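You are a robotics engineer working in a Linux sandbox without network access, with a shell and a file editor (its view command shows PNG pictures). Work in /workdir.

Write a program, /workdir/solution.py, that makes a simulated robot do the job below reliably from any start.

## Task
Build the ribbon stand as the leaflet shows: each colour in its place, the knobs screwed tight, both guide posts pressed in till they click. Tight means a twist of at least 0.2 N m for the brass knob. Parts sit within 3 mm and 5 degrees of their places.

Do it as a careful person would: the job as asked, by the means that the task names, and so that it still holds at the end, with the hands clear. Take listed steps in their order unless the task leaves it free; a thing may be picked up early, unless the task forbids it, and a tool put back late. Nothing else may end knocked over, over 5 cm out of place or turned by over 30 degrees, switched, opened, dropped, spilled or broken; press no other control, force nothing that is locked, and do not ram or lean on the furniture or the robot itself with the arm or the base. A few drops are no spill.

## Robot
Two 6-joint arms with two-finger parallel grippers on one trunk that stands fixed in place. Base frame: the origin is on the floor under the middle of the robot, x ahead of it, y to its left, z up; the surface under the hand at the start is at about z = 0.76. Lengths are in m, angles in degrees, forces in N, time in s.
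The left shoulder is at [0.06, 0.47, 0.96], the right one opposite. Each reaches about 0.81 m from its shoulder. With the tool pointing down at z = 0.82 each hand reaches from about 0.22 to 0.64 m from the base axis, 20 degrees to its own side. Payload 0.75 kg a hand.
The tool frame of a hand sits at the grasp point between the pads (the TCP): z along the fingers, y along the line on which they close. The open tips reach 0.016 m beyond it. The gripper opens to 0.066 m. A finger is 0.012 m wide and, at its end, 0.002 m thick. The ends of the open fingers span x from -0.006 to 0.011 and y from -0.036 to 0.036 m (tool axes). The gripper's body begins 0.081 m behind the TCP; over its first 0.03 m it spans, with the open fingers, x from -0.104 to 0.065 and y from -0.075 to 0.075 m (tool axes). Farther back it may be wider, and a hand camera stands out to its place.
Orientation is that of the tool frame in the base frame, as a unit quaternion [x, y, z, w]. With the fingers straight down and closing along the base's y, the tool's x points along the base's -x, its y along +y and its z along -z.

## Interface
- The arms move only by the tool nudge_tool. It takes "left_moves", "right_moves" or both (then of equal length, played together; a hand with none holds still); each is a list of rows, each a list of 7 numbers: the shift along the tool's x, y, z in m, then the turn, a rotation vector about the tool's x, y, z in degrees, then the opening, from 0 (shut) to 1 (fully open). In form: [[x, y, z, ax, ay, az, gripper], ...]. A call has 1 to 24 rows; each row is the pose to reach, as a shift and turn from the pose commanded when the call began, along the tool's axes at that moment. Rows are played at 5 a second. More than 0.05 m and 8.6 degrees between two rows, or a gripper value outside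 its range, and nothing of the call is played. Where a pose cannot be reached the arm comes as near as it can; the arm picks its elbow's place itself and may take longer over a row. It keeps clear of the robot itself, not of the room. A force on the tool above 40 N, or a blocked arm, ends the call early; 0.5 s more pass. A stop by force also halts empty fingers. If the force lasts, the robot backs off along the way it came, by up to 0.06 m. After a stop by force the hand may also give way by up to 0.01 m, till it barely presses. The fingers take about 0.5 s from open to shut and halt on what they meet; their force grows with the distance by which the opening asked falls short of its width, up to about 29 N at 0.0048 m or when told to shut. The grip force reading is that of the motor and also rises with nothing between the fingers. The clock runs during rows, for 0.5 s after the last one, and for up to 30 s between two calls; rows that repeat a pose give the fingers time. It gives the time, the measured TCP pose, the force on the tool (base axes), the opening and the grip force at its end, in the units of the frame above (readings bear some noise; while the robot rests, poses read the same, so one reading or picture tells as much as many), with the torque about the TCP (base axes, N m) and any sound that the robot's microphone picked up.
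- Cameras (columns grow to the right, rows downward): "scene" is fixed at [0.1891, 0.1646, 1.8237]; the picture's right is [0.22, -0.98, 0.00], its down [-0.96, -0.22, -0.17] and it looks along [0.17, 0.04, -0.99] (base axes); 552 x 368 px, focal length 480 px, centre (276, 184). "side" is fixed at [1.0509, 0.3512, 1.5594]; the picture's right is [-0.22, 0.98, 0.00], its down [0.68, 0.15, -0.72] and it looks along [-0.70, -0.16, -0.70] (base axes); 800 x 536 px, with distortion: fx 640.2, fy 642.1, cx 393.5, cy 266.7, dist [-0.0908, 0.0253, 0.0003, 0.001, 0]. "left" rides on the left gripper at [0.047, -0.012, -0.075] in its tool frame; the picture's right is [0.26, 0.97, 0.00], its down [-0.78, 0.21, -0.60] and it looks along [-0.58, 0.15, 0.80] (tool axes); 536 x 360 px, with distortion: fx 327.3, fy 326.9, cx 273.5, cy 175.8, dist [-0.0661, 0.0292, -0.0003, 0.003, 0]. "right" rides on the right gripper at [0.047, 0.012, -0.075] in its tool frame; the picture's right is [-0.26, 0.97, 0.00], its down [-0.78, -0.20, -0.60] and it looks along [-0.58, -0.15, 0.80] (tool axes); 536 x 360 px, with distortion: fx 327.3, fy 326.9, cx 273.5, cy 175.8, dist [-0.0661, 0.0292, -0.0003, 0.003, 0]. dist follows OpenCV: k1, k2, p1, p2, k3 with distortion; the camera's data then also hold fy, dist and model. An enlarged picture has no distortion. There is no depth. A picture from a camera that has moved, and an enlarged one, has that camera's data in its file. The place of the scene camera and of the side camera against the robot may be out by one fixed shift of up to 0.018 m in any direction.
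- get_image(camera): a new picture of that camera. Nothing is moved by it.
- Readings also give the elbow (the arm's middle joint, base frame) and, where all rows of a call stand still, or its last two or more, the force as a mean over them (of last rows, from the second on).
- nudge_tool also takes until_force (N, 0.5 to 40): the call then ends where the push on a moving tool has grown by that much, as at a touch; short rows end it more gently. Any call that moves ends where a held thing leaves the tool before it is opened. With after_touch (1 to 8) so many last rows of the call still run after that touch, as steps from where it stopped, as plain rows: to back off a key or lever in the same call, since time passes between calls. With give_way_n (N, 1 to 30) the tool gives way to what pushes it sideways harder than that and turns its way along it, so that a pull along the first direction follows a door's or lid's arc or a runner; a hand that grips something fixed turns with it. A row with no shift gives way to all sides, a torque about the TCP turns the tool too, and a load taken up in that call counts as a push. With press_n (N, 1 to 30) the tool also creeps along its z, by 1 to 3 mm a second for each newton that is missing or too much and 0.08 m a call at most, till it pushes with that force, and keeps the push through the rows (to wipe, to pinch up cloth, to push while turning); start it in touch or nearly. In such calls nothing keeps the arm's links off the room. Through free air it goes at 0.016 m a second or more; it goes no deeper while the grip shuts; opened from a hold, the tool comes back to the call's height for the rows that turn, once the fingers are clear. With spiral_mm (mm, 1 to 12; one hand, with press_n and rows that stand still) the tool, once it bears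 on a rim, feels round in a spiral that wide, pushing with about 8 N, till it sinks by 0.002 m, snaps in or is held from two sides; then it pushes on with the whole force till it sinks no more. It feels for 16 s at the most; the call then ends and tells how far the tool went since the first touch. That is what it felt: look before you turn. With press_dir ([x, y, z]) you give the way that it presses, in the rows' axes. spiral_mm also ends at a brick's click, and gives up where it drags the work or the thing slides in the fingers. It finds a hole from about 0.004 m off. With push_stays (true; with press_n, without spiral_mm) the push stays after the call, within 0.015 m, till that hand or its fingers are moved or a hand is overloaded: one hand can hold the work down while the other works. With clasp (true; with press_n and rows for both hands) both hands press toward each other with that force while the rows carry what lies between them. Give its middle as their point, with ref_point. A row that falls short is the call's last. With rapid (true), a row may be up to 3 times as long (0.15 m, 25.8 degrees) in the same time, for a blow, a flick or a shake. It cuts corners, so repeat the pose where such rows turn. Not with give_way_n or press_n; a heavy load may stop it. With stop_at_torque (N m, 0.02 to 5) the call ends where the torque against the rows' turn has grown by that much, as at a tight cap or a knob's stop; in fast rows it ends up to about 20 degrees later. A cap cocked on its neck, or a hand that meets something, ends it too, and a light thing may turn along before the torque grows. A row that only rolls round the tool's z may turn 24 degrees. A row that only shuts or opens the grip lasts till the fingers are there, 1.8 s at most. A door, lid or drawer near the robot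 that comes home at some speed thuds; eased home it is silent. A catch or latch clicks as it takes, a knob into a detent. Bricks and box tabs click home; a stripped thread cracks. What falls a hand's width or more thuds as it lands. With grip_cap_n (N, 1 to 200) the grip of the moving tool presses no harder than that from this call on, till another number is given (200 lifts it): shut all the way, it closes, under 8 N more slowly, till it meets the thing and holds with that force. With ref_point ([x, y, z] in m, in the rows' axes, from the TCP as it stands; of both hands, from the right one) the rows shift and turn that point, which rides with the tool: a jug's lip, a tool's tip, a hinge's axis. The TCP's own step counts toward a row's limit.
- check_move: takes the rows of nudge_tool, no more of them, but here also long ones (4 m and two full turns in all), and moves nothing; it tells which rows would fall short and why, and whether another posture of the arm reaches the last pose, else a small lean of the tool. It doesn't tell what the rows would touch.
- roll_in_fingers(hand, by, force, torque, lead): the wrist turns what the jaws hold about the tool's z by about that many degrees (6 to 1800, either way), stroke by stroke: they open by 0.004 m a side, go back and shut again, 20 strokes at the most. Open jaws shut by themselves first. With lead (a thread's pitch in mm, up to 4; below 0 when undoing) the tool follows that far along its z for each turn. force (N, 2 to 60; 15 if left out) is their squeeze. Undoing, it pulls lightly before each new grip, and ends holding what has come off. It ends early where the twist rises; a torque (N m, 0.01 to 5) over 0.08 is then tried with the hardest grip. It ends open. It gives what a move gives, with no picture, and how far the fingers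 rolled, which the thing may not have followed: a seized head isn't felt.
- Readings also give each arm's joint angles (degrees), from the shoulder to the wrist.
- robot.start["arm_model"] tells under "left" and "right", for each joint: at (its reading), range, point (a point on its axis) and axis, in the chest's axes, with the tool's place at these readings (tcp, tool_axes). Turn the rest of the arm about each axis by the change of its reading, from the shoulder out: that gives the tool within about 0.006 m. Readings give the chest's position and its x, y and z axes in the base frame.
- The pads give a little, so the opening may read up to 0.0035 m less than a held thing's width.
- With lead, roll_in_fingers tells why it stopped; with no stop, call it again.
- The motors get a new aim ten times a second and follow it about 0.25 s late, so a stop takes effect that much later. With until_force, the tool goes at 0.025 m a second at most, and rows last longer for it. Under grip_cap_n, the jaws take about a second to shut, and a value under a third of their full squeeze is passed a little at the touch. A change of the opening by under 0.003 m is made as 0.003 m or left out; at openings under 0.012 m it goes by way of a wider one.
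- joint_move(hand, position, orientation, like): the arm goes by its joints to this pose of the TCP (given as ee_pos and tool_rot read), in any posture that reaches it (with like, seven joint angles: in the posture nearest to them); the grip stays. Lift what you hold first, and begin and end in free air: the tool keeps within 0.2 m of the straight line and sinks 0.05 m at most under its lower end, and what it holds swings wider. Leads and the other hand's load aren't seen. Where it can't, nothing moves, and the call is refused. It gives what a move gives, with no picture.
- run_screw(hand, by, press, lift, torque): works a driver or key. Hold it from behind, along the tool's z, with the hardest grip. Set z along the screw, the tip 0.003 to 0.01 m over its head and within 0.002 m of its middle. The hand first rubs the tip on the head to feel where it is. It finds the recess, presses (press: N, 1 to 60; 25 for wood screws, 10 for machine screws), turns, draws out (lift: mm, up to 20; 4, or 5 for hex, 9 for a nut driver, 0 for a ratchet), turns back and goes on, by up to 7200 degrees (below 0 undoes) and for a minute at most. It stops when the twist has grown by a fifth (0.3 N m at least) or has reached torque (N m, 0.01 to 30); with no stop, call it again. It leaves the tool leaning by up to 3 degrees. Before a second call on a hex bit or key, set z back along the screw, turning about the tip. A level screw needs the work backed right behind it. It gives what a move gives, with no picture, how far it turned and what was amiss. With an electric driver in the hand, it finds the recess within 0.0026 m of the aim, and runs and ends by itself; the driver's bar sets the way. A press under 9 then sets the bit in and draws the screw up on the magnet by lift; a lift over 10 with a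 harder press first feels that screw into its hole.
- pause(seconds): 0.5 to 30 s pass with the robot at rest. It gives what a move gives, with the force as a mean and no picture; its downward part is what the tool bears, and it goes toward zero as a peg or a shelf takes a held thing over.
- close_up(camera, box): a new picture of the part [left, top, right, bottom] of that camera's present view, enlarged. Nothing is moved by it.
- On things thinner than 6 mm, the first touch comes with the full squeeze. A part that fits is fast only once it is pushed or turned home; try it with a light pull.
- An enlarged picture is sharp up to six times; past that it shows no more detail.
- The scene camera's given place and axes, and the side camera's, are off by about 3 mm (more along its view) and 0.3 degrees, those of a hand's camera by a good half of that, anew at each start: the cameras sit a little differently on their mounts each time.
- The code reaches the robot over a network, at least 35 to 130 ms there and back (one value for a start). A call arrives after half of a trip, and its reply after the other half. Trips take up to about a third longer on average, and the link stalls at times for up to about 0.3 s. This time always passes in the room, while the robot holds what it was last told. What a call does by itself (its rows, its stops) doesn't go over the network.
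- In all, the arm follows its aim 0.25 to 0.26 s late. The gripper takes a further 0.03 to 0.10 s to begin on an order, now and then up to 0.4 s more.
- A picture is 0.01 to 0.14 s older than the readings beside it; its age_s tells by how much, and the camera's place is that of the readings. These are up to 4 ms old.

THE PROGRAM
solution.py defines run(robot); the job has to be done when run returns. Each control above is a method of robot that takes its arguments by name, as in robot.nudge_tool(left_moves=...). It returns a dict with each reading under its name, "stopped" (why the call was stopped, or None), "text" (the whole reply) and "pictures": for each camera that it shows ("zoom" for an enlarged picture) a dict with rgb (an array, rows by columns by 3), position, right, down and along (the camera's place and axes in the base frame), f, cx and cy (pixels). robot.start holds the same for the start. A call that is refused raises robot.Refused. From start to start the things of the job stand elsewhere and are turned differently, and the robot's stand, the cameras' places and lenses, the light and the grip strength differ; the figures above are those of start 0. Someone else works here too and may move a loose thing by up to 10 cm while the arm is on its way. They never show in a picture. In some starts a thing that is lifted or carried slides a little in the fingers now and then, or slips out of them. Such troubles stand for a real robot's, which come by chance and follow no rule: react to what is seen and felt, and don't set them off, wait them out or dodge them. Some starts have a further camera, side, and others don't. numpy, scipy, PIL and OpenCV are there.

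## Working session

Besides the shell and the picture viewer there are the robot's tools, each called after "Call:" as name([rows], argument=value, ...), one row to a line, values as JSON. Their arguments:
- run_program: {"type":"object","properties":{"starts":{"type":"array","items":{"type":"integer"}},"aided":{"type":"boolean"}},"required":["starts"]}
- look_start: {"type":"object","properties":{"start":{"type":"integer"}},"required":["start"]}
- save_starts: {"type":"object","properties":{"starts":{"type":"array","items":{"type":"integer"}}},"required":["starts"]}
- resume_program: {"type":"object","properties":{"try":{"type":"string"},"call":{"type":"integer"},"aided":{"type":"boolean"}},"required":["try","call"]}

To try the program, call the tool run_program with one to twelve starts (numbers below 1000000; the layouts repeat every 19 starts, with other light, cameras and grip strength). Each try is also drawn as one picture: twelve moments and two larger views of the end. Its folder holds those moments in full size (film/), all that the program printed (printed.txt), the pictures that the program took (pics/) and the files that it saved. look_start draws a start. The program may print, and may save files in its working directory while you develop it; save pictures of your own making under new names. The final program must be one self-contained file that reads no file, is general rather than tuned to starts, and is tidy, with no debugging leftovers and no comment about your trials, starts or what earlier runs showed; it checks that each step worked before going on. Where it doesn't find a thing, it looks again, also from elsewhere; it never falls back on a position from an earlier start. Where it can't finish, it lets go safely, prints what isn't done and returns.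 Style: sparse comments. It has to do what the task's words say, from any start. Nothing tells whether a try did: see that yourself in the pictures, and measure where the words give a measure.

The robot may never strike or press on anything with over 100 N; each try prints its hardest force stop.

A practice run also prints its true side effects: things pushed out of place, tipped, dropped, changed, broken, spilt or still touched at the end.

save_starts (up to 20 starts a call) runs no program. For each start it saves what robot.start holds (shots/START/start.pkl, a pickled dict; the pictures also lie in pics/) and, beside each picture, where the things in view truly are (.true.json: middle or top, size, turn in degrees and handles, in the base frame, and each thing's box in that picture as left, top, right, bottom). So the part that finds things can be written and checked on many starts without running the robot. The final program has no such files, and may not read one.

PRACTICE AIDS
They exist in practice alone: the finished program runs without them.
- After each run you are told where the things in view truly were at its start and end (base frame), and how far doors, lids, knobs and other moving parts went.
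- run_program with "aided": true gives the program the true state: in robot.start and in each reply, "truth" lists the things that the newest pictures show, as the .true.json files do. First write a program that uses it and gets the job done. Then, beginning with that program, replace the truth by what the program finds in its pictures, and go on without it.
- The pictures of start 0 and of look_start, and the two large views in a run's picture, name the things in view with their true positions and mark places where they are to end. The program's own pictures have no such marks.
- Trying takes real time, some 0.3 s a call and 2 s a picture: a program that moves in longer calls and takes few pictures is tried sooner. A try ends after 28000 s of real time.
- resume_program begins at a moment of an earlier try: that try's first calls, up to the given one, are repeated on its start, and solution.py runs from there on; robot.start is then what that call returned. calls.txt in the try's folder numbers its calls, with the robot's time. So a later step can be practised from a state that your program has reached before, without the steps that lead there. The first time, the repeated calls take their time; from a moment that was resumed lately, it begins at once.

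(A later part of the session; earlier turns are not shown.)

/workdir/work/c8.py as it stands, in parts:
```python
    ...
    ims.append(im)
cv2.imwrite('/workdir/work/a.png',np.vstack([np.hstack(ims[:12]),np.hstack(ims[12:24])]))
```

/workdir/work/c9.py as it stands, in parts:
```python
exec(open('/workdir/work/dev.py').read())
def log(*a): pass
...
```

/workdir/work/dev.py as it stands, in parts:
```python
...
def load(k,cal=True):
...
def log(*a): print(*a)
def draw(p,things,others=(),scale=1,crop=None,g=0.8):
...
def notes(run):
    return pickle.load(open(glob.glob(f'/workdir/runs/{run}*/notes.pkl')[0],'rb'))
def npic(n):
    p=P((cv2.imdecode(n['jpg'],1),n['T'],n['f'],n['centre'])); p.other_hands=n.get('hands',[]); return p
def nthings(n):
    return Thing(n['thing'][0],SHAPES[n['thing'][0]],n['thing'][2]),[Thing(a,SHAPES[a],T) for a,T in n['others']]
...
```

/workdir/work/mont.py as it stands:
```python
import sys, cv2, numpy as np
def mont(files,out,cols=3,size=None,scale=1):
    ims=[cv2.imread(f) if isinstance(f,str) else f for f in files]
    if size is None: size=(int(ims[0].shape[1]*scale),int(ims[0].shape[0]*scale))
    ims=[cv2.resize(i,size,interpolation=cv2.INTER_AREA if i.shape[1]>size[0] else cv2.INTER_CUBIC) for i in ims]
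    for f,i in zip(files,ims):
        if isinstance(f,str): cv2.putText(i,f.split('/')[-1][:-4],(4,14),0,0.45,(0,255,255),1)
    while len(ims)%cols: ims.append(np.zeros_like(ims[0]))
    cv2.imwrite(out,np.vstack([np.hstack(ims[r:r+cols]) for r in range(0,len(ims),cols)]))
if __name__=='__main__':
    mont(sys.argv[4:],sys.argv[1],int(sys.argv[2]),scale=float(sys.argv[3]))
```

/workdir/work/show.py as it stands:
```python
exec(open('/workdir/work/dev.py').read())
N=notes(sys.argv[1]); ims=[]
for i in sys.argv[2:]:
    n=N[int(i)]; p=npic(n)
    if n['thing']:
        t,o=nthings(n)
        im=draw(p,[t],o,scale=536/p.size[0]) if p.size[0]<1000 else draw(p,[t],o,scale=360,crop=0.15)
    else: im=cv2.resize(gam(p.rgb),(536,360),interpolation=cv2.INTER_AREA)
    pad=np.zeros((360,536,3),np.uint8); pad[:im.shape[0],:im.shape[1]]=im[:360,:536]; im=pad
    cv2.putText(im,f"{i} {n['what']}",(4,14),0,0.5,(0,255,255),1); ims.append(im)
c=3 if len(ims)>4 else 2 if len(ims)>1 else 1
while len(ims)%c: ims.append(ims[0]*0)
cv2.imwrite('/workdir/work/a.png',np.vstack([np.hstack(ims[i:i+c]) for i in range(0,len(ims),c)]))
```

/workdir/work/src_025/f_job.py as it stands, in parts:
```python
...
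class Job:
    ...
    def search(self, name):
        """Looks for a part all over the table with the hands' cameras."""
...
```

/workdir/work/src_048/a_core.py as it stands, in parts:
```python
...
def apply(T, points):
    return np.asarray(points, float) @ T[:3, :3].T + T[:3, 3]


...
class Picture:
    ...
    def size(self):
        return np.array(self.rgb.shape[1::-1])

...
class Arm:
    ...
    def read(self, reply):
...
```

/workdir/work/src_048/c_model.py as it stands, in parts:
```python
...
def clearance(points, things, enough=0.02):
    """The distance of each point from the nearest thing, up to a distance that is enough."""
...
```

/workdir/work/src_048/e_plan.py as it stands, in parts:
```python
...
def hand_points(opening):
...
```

```bash
cd /workdir; for s in 2010 2012; do echo "== $s"; grep -B26 -A3 "TROUBLE the knob is not on" runs/048_start$s/log.txt | cut -c1-150; done; echo == 1995; grep -n "draw near\|TROUBLE\|STEP" runs/048_start1995/log.txt | cut -c1-150;  grep -B26 -A3 "TROUBLE the left arm" runs/048_start1995/log.txt | cut -c1-150
```

```text
== 2010
  SNAP 617 fetched 1039.5 cpu 56
    slid 0.6512129047845471 0.7201564864939632
  #111 held knob 0.72 [-0.8  0.2  2.2] [-0.2  2.1 -3. ] G [ 0.9  0.1 30.9] [-0.1   0.   -0.99] w 26.0
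  #112 fit base 0.81 [ 0.1 -0.2 -0.1] [-0.  -0.  -0.1] 
    settled 5 [ 0.33 -0.16] above 8.4 askew 0.53
    sunk 2 above 6.9 beyond 1.32 [-8.1  4.3 11.2]
  entered 1.9 [-0.02  0.5   8.64]
  #113 held knob 0.67 [1.7 0.1 0.8] [ 0.  0. -0.] G [ 2.5  0.2 31.7] [-0.1   0.   -0.99] w 26.0
  #114 fit base 0.61 [-0.3  1.   0.8] [0.1 0.  0.1] 
    settled 0 [0.18 0.02] above 4.4 askew -0.09
    sunk 1 above 6.2 beyond 0.84 [-8.3  3.6  8.6]
  entered 1.2 [ 0.04 -0.15  7.89]
  #115 held knob 0.69 [ 0.   0.  -0.2] [-0.   0.2  0.6] G [ 2.6  0.2 31.5] [-0.1   0.   -0.99] w 26.0
  #116 fit base 0.64 [ 0.4 -0.3  0.1] [ 0. -0.  0.] 
    settled 2 [-0.54  0.03] above 3.8 askew 0.60
    sunk 2 above 5.6 beyond 1.16 [-3.4  2.9  9.6]
  entered 0.6 [-4.05  0.51  7.33]
    push [1.2 0.3 4.7] [467.59 285.95 882.37] 
    push [ 2.5 -0.8  8.4] [467.71 285.96 882.28] 
    stroke twist 0.08 w 26.0 [ 1.3 -2.9  8.1]
    tips above bar 23.1
    regrip [ -3.6    5.28 -14.71] tilt 4.9
    settled 0 [-0.13  0.5 ] above 9.3 askew 0.29
    sunk 2 above -0.3 beyond 0.11 [-0.9 -0.1  1.5]
    regrip [-1.23  0.94  0.33] tilt 0.5
    settled 2 [-0.19 -0.27] above 0.1 askew -0.13
TROUBLE the knob is not on its stud
  #117 survey
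  #118 fit base 0.66 [-4.1 -1.6  0.3] [ 0.  -0.1  0.2] 
STEP knob True
== 2012
  #202 fit knob 0.75 [ 1.4 -0.9 -0.5] [-0.6  0.4 -0.1] 
  plan 0 0.0
  #203 fit knob 0.78 [-0.3  1.2  1.6] [-0.1 -2.5 -0.3] 
  #204 fit knob 0.78 [-0.4  0.1 -0. ] [0.4 0.1 0.2] 
    settled 1 [-0.64  0.28] above 0.2 askew -0.38
    settled 2 [ 0.04 -0.3 ] above 6.7 askew 1.33
    sunk 1 above 0.3 beyond 0.05 [-2.9  6.8  2.6]
  gripped 0.0263 33.0 [-1.27  0.87 -0.44]
  #205 held knob 0.68 [-0.4  0.1  0.7] [ 0.1  0.7 -1.5] G [ 0.6  0.1 21.2] [ 0.01  0.   -1.  ] w 26.3
  SNAP 943 fetched 1551.3 cpu 137
  #206 held knob 0.68 [-0.  -0.1 -0.1] [-0.1  0.4  0.8] G [ 0.7 -0.  21. ] [-0.  0. -1.] w 26.3
  #207 fit base 0.73 [0.1 0.5 0. ] [ 0.1 -0.1 -0.2] 
    settled 9 [-0.18 -0.59] above 6.9 askew -0.31
    sunk 2 above 4.8 beyond 1.15 [-6.7  3.6 10.8]
  entered -0.2 [ 0.01 -0.39  6.48]
  #208 held knob 0.70 [ 0.1 -0.   0.5] [-0.1  0.1  0. ] G [ 0.8 -0.  21.6] [-0.01  0.   -1.  ] w 26.3
  #209 fit base 0.53 [-0.1  2.4  0.9] [ 0.2  0.  -0.2] 
    settled 3 [ 0.18 -0.51] above 7.5 askew -0.09
    sunk 2 above 4.2 beyond 1.00 [-9.2  4.5 10.3]
  entered -0.8 [-0.12 -0.28  5.85]
    push [ 1.9 -2.3 11.5] [394.54 226.65 865.36] 
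    stroke twist 0.04 w 26.3 [ 0.  -1.9  9.8]
    tips above bar 11.4
  HEARD 973 1589.0 ['heard: thud'] {'heard': 'thud'}
    regrip [-2.16  2.01 -1.63] tilt 0.9
    settled 3 [ 0.03 -1.21] above 0.3 askew 0.37
TROUBLE the knob is not on its stud
  #210 survey
  #211 fit base 0.79 [-3.5  0.5 -0.1] [-0.1 -0.  -0. ] 
STEP knob True
== 1995
29:  draw near [-21.65  12.5    0.  ] 0.9603313207614927 0.986068398561043
32:STEP spacer ring False
60:STEP spacer ring False
85:STEP spacer ring False
110:STEP red reel False
135:STEP yellow reel False
139:TROUBLE the yellow reel is not where it was seen
142:STEP yellow reel True
173:STEP green reel False
195:STEP white reel False
232:STEP purple reel False
256:STEP blue reel False
278:STEP top bar False
283:TROUBLE the top bar is not where it was seen
286:STEP top bar True
334:STEP knob False
431:STEP knob False
513:STEP knob False
589:TROUBLE the left arm was stopped: stopped in row 9 (left hand): the held thing left the tool; the commanded pose is now the measured one
593:STEP knob True
684:STEP guide post False
690:TROUBLE the guide post is not where it was seen
693:STEP guide post True
756:STEP guide post False
    settled 1 [0.52 0.05] above 0.4 askew 0.35
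    push [-10.9   8.7   0.9] [526.33 164.02 866.56] 
    push [-7.3  6.   5.6] [526.33 164.12 866.56] 
    push [-2.7  0.9  8.5] [526.34 164.11 866.55] 
    stroke twist 0.05 w 26.1 [10.9 -8.  15.2]
    tips above bar 6.7
    regrip [-0.02  0.54  3.52] tilt 0.2
    settled 0 [ 0.16 -0.61] above 0.6 askew 0.75
    sunk 0 above 0.6 beyond -0.00 [-0.3  1.4 -5.7]
    regrip [ 0.07 -0.55 -0.64] tilt 0.6
    settled 0 [ 0.07 -0.55] above -0.0 askew 0.00
    push [-12.2   7.5   2.3] [526.74 164.19 870.14] 
    push [-11.9   7.8   5.7] [526.75 164.19 870.13] 
    push [ 4.7 -3.7 13.4] [526.75 164.27 870.15] 
    stroke twist 0.03 w 26.4 [ 9.1 -7.  14.7]
    tips above bar 10.2
    regrip [-0.23  0.61  0.83] tilt 0.4
    settled 0 [-0.23  0.61] above -0.0 askew 0.00
    push [ 2.6 -0.8  7.3] [526.81 163.62 867.76] 
    push [-3.7  0.5  8.8] [526.89 163.64 867.76] 
    stroke twist 0.05 w 26.1 [-0.1  0.   5.9]
    tips above bar 7.7
    regrip [-0.98  1.02  2.03] tilt 0.3
    settled 3 [0.06 0.06] above -2.7 askew 0.77
    push [ 8.9 -6.  12.8] [527.69 162.64 867.16] 
  HEARD 1070 1761.8 ['stopped in row 9 (left hand): the held thing left the tool; the commanded pose is now the measured one'] {}
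TROUBLE the left arm was stopped: stopped in row 9 (left hand): the held thing left the tool; the commanded pose is now the measured one
  #169 survey
  #170 fit base 0.47 [ 3.7  3.3 -0.6] [ 0.  -0.   0.8] 
  found base 0.39 [428.76 162.99 807.55]
```

```bash
cd /workdir; python - <<'EOF'
exec(open('/workdir/work/dev.py').read())
ims=[]
for run,i in (("048_start2003",153),("048_start2008",167),("048_start2008",173),("048_start2008",184),("048_start2011",124),("043_start1987",154)):
    n=notes(run)[i]; p=npic(n); t,o=nthings(n)
    im=draw(p,[t],o,scale=536/p.size[0]); cv2.putText(im,f"{run} {i}",(4,14),0,0.5,(0,255,255),1); ims.append(im[:360,:536])
cv2.imwrite('/workdir/work/a.png',np.vstack([np.hstack(ims[:3]),np.hstack(ims[3:])]))
EOF
sed -n 513,590p runs/048_start1995/log.txt | cut -c1-130
```

```text
STEP knob False
  SNAP 934 step 1510.1 cpu 101
  plan None inf
  relay right 0 0.0 [305.    15.   760.21] [0. 0. 1.]
  #158 fit knob 0.72 [-0.1 -0.1  0.9] [ 0.7 -0.3  6.4] 
  #159 fit guide post 0.56 [ 0.4 -1.1  0. ] [-0.3  3.2  0.7] 
  #160 fit knob 0.74 [-0.   0.1 -0.5] [ 0.1 -0.5  0.3] 
    settled 1 [0.89 0.38] above -0.1 askew 0.20
    settled 2 [0.71 0.4 ] above 5.5 askew 0.79
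    sunk 1 above 0.3 beyond 0.03 [2.1 1.1 4.2]
  gripped 0.0264 32.8 [ 0.62  1.13 -0.2 ]
  #161 held knob 0.76 [-0.5 -0.1  0.2] [-0.1 -0.8 -0.3] G [-1.7 -0.1 20.4] [ 0.03  0.   -1.  ] w 26.4
    slid 0.7268902099747817 0.7964445092813582
  #162 held knob 0.80 [-1.3 -0.1  1.2] [-1.  -3.7 -1. ] G [-3.6 -0.  21.6] [ 0.1  -0.02 -0.99] w 26.4
    settled 0 [0.48 0.56] above 5.1 askew 0.09
    sunk 4 above 1.2 beyond 0.72 [ 1.1  0.9 11.9]
  #163 fit knob 0.77 [-0.1 -0.2  0.5] [ 0.9 -0.2 -0.8] 
  plan 0 0.0
  #164 fit knob 0.66 [ 0.5 -2.1  2.5] [-2.2 -0.6  1. ] 
  #165 fit knob 0.69 [-0.2 -0.1 -0.5] [ 0.5  0.1 -0.3] 
    settled 0 [-0.63 -0.2 ] above -0.0 askew -0.19
    settled 0 [0.23 0.69] above 4.9 askew 0.09
    sunk 1 above -1.1 beyond -0.22 [-1.8  3.5  3.5]
  gripped 0.0261 33.1 [-0.28 -0.76  1.09]
  #166 held knob 0.78 [-0.6  0.   1. ] [ 0.   0.4 -0.8] G [-0.4  0.1 19.9] [ 0.   -0.01 -1.  ] w 26.1
  SNAP 984 fetched 1588.4 cpu 103
  #167 held knob 0.77 [0.1 0.  0.3] [-0.   0.4  0.4] G [-0.3  0.1 20.2] [-0.01 -0.01 -1.  ] w 26.1
  #168 fit base nan [0.  0.1 0.3] [-0.  -0.1 -0.1] 
    settled 6 [-0.05  0.61] above 3.9 askew 0.00
    sunk 4 above 3.7 beyond 1.45 [-6.2  3.  12.8]
  entered -1.3 [ 1.01 -1.12  5.45]
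    push [-13.7   8.1   1.9] [527.14 163.   868.51] 
    push [-5.6  3.8  6.7] [527.12 163.04 868.5 ] 
    push [ 0.4  1.1 12.1] [527.13 163.13 868.4 ] 
    stroke twist 0.02 w 26.1 [ 2.8 -2.3 12.5]
    tips above bar 8.8
    regrip [-0.53  0.61  1.99] tilt 0.5
    settled 0 [-0.53  0.61] above -0.0 askew 0.00
    push [ 8.8 -5.  14. ] [526.9  163.55 866.89] 
    stroke twist -0.00 w 26.1 [-11.8   7.7   2.4]
    tips above bar 7.1
    regrip [0.41 0.61 4.7 ] tilt 0.5
    settled 0 [ 0.43 -0.53] above 1.3 askew 0.11
    sunk 1 above -0.1 beyond 0.09 [-6.5  3.5  2.6]
    regrip [ 0.56 -0.21  0.05] tilt 0.6
    settled 0 [ 0.56 -0.21] above -0.0 askew 0.00
    push [12.9 -7.9 12.8] [526.23 164.52 868.15] 
    stroke twist 0.07 w 26.1 [11.5 -7.6 12.5]
    tips above bar 8.4
    regrip [ 1.07 -0.21  1.14] tilt 0.5
    settled 1 [0.52 0.05] above 0.4 askew 0.35
    push [-10.9   8.7   0.9] [526.33 164.02 866.56] 
    push [-7.3  6.   5.6] [526.33 164.12 866.56] 
    push [-2.7  0.9  8.5] [526.34 164.11 866.55] 
    stroke twist 0.05 w 26.1 [10.9 -8.  15.2]
    tips above bar 6.7
    regrip [-0.02  0.54  3.52] tilt 0.2
    settled 0 [ 0.16 -0.61] above 0.6 askew 0.75
    sunk 0 above 0.6 beyond -0.00 [-0.3  1.4 -5.7]
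    regrip [ 0.07 -0.55 -0.64] tilt 0.6
    settled 0 [ 0.07 -0.55] above -0.0 askew 0.00
    push [-12.2   7.5   2.3] [526.74 164.19 870.14] 
    push [-11.9   7.8   5.7] [526.75 164.19 870.13] 
    push [ 4.7 -3.7 13.4] [526.75 164.27 870.15] 
    stroke twist 0.03 w 26.4 [ 9.1 -7.  14.7]
    tips above bar 10.2
    regrip [-0.23  0.61  0.83] tilt 0.4
    settled 0 [-0.23  0.61] above -0.0 askew 0.00
    push [ 2.6 -0.8  7.3] [526.81 163.62 867.76] 
    push [-3.7  0.5  8.8] [526.89 163.64 867.76] 
    stroke twist 0.05 w 26.1 [-0.1  0.   5.9]
    tips above bar 7.7
    regrip [-0.98  1.02  2.03] tilt 0.3
    settled 3 [0.06 0.06] above -2.7 askew 0.77
    push [ 8.9 -6.  12.8] [527.69 162.64 867.16] 
  HEARD 1070 1761.8 ['stopped in row 9 (left hand): the held thing left the tool; the commanded pose is now the measured one'] {}
TROUBLE the left arm was stopped: stopped in row 9 (left hand): the held thing left the tool; the commanded pose is now the measur
  #169 survey
```

View /workdir/work/a.png

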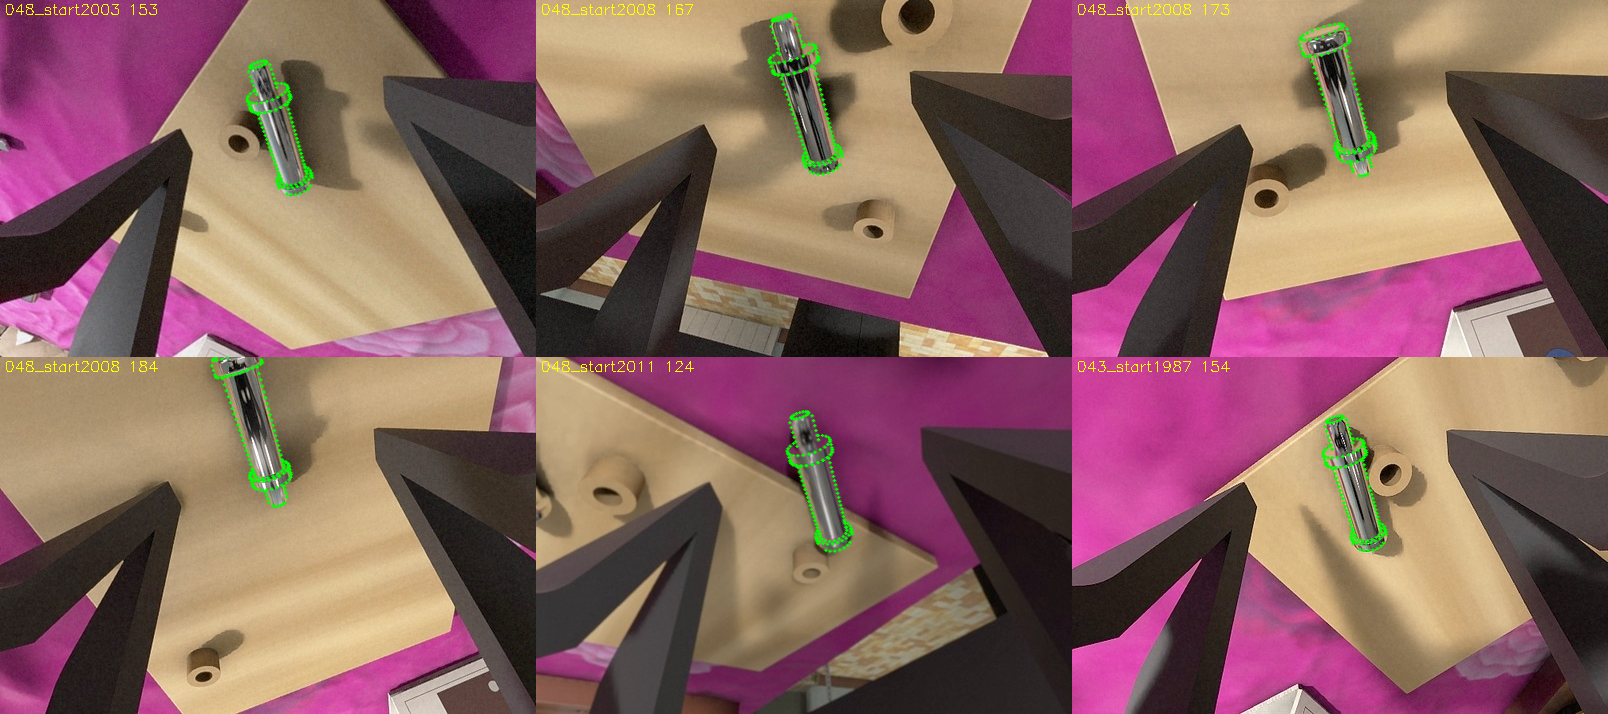

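```bash
cd /workdir; python - <<'EOF'
exec(open('/workdir/work/dev.py').read())
import re
for run in ("048_start2008","048_start2003","048_start2011","043_start1987"):
    L=open(f'runs/{run}/log.txt').read().split('\n')
    D,_=pickle.load(open(f'runs/{run}/data.pkl','rb'))
    N=notes(run)
    for i,l in enumerate(L):
        if 'TROUBLE the fingers' in l:
            k=[int(re.match(r'\s*#(\d+)',x).group(1)) for x in L[i-6:i] if re.match(r'\s*#(\d+)',x)][-1]
            F=np.array(re.search(r'\[(.*)\]',L[i-1]).group(1).split(),float)
            d=[d for d in D if d[0]=='right' and np.abs(d[5]-F).max()<0.01][0]
            T=d[7]; t,o=nthings(N[k])
            pts=apply(T,hand_points(0.029))
            print(run,k,'tool',np.round(1000*T[:3,3]),'z',T[:3,2],'y',T[:3,1],'q',d[3])
            print('  lowest',np.round(1000*pts[:,2].min(),1),'post mid',np.round(1000*t.middle,1))
            for x in o:
                c=clearance(pts,[x]); 
                if c.min()<0.012: print('   ',x.name,round(1000*c.min(),1),np.round(1000*hand_points(0.029)[c.argmin()]))
EOF
awk '/SNAP 1081 step/{p=1} p' runs/048_start2008/log.txt | grep "plan\|handover\|relay\|dislodge\|TROUBLE\|gripped\|STEP" | cut -c1-120
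```

```text
048_start2008 167 tool [458.  -2. 790.] z [-0.06  0.25 -0.97] y [ 0.21 -0.94 -0.26] q [  44.09   61.73   41.17   16.56   71.8  -149.72]
  lowest 770.0 post mid [461.5   0.9 775.6]
    short board 2.4 [11. 17. 16.]
048_start2008 173 tool [462.  -0. 790.] z [-0.06  0.25 -0.97] y [-0.22  0.94  0.25] q [43.91 64.12 36.35 16.29 74.65 30.34]
  lowest 770.0 post mid [461.2   0.5 775.3]
    short board 2.4 [ -3. -17.  16.]
048_start2008 184 tool [387.  32. 790.] z [-0.01  0.27 -0.96] y [0.01 0.96 0.27] q [52.19 53.62 57.38 14.71 59.64 50.11]
  lowest 770.2 post mid [378.4  32.4 774.8]
    short board 2.7 [ -3. -17.  16.]
048_start2003 153 tool [307. -49. 790.] z [ 0.2  -0.17 -0.96] y [-0.74  0.62 -0.27] q [ 65.93  42.35  79.55 -18.51  63.98  22.11]
  lowest 770.2 post mid [316.1 -44.8 772.3]
    short board 1.7 [ -3. -14.  16.]
048_start2011 124 tool [367. -61. 784.] z [-0.13  0.15 -0.98] y [-0.73 -0.68 -0.01] q [ 50.01  43.62  78.26  10.62  56.27 -92.61]
  lowest 766.1 post mid [356.  -53.2 771.8]
    short board 1.5 [  0. -17.  16.]
043_start1987 154 tool [ 459. -153.  791.] z [-0.25  0.08 -0.97] y [-0.93  0.27  0.26] q [ 33.43  49.93  64.12  13.09  76.51 -42.73]
  lowest 771.5 post mid [ 458.6 -142.4  775.4]
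    short board 1.1 [ 0. 14. 16.]
  plan None inf
  handover -90 7.0
TROUBLE the fingers do not get down round the guide post
STEP guide post True
  plan None inf
  handover 90 7.0
TROUBLE the fingers do not get down round the guide post
STEP guide post True
  plan None inf
  relay right -75 6.3 [408.3   30.   774.69] [-1.  0.  0.]
  gripped 0.0107 33.5 [ 1.47 -2.01 -2.14]
  plan None inf
  handover 90 4.8
TROUBLE the fingers do not get down round the guide post
STEP guide post True
  plan None inf
  handover -90 2.7
  gripped 0.0107 33.1 [ 1.1  -2.68 -4.26]
  gripped 0.0142 [-2.5  -1.96  2.65]
```

```bash
cd /workdir; python - <<'EOF'
import glob,re
for f in sorted(glob.glob('runs/039_*/log.txt')+glob.glob('runs/043_*/log.txt')+glob.glob('runs/048_*/log.txt')):
    L=open(f).read().split('\n'); out=[]; cur=None; step=''
    for l in L:
        if l.startswith('STEP'):
            step=l
            if cur: out.append(cur); cur=None
        if 'knob' in step:
            if 'fetched' in l: cur=''
            if cur is not None:
                m=re.match(r'\s*#\d+ fit base (\S+) \[(.*?)\]',l)
                if m and 'S' not in cur: 
                    v=[float(x) for x in m.group(2).split()]; cur+=' b%s/%.1f'%(m.group(1)[1:],(v[0]**2+v[1]**2)**.5)
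                m=re.match(r'\s*entered (\S+)',l)
                if m: cur+=' E'+m.group(1)
                if 'stroke twist' in l: cur+='S'
                if 'TROUBLE' in l: cur+=' !!'+l[8:40]
    print(f[5:18],' |'.join(re.sub('S+',lambda m:' S%d'%len(m.group(0)),c) for c in out))
EOF
python work/show.py 048_start2012 207 209
```

```text
039_start1957  b.65/0.3 E-1.8 S7 | b.63/0.5 E-1.2 S7 | b.76/0.3 E-1.8 S7
039_start1958  b.68/0.4 E-1.5 S9 | b.73/0.5 E-1.5 S7 !!the knob is not on its stud | ban/0.3 E-1.4 S7
039_start1961  b.70/0.1 E-2.1 S8 | b.78/0.4 E-1.7 S8 | b.78/0.3 E-1.3 S9
039_start1963 
039_start1965  !!the left arm was stopped: stoppe b.81/0.8 | b.92/0.2 !!the knob sits too far off the wr b.83/0.5 | b.91/0.2 E-0.6 S8 | b.89/0.2 E0.2 b.66/0.9 E0.9 S9 | b.68/0.3 E0.4 b.56/2.2 E1.3 b.65/0.4 E0.9 S1 !!the knob is not on its stud | b.79/0.2 E0.2 b.76/0.9 E0.1 S8
039_start1968  b.92/0.4 E-2.3 S7 | b.77/0.2 E-2.7 S7 | !!the left arm was stopped: stoppe b.80/0.4
039_start1969  b.59/0.3 E-1.1 S8 | b.71/0.3 E-2.3 S8 | b.60/0.1 E-2.7 S7
039_start1970  b.64/0.2 E-1.6 S9 | b.67/0.1 E-1.5 S7 | b.78/0.4 E-1.4 S7
039_start1972  b.86/0.2 E-0.4 S7 | b.79/0.7 E-1.2 S7 | b.83/0.8 E0.4 b.77/0.9 E-0.2 S7
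039_start1973  b.63/0.1 E-1.8 S7 | b.61/0.2 E-2.0 S8 | ban/0.2 E-0.0 ban/0.3 E-1.4 S9
039_start1974 
039_start1975  b.96/0.4 E-0.6 S7 | b.84/0.1 E-1.8 S7 | b.76/0.4 E-0.2 b.74/0.9 E0.4 S7
043_start1976  b.66/0.5 E-1.3 S7 | b.75/0.1 E-1.1 S7 | b.70/0.2 E-0.8 S7
043_start1977  b.52/0.2 E-1.5 S7 | b.68/0.2 E-2.8 S7 | ban/0.3 E5.4 ban/0.2 E0.5 S7
043_start1978  b.80/0.4 E0.1 b.92/0.7 E-0.3 S7 | b.92/0.1 E0.3 b.69/1.6 E0.5 S7 | b.68/0.1 E-0.2 b.68/0.9 E-0.2 S7
043_start1979  b.84/0.3 E-0.6 S7 | b.81/0.4 E-0.8 S7 | b.66/0.6 E0.9 b.63/0.1 E0.9 S7
043_start1981  b.68/0.2 E-1.6 S7 | b.73/0.6 E-0.7 S8 | ban/0.3 E-1.0 S8
043_start1982  b.60/0.7 E-2.2 S8 | b.73/0.2 E-1.9 S8 | b.59/0.9 E-1.5 S9
043_start1983  ban/0.3 E-0.7 S7 | b.90/0.3 E-0.7 S7 | b.80/0.6 E-0.2 b.81/2.4 E-1.3 S7
043_start1985  b.61/0.2 E-1.3 S7 | b.76/0.1 E-1.2 S7 | b.74/0.1 E-1.3 S7
043_start1986  b.59/0.2 E-1.7 S7 | b.63/0.2 E-1.8 S8 | ban/0.1 E-1.7 S9
043_start1987  b.94/0.6 E-2.1 S9 | b.85/0.4 E-1.8 S9 | b.79/0.4 E-1.1 S7
043_start1990  b.92/0.3 E0.6 b.89/0.9 E0.1 S7 | b.83/0.4 E-0.1 b.64/0.9 E0.1 S7 | b.71/0.5 E-0.2 b.78/0.5 E-0.7 S7 !!the left arm was stopped: stoppe
043_start1993  b.90/0.5 E-0.8 S7 | b.81/0.3 E-0.1 b.58/1.8 E0.5 S8 | b.73/0.3 E0.7 b.56/0.8 E1.5 b.66/0.9 E1.4 b.71/0.7 E0.3 S8
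048_start1995  b.59/0.7 E-1.6 S7 | b.68/0.3 E-1.2 S7 | ban/0.1 E-1.3 S6 !!the left arm was stopped: stoppe | ban/0.4 E-5.0 S1
048_start1996  b.60/0.3 E-1.7 S8 | b.79/0.4 E-1.0 S7 | b.60/0.1 E-0.3 S7
048_start1997  b.83/0.2 E-0.8 S8 | b.85/0.4 E-1.1 S8 | b.70/0.7 E-0.5 S8
048_start1998  b.93/0.1 E-0.8 S7 | b.84/0.4 E-1.1 S7 | b.73/0.6 E-1.2 S7
048_start1999  b.66/0.4 E-0.6 S7 | b.64/0.3 E-1.5 S8 | b.69/0.6 E-0.3 ban/0.0 E-2.1 S7
048_start2003  b.91/0.3 E-1.0 S7 | b.92/0.5 E-0.4 S9 | b.66/0.3 E-0.9 S8
048_start2007  b.62/0.1 E-0.4 S8 | b.68/0.4 E-2.6 S8 | ban/0.2 E-2.4 S8
048_start2008  b.53/0.5 E-1.4 S7 !!the left arm fell short: stopped | b.61/0.2 E0.2 b.48/4.6 E-1.5 S7 | b.71/0.1 E-1.8 S7
048_start2010  ban/0.6 E-0.6 S7 | b.81/0.2 E1.9 b.61/1.0 E1.2 b.64/0.5 E0.6 S1 !!the knob is not on its stud | b.76/0.2 E-1.4 S7 | b.83/0.6 E-0.6 S7
048_start2011  b.63/0.2 E-1.7 S8 | b.59/0.1 E-0.7 S9 | ban/0.1 E-1.2 S8
048_start2012  b.90/0.2 E-1.0 S7 | b.73/0.5 E-0.2 b.53/2.4 E-0.8 S1 !!the knob is not on its stud | b.81/0.7 E0.4 b.53/1.3 E-0.8 S7 | b.71/0.2 E0.4 b.43/1.9 E0.2 S8
048_start2013  b.84/0.6 E-2.3 S7 | b.74/0.4 E-1.2 S7 | b.84/0.4 E-1.3 S7
```

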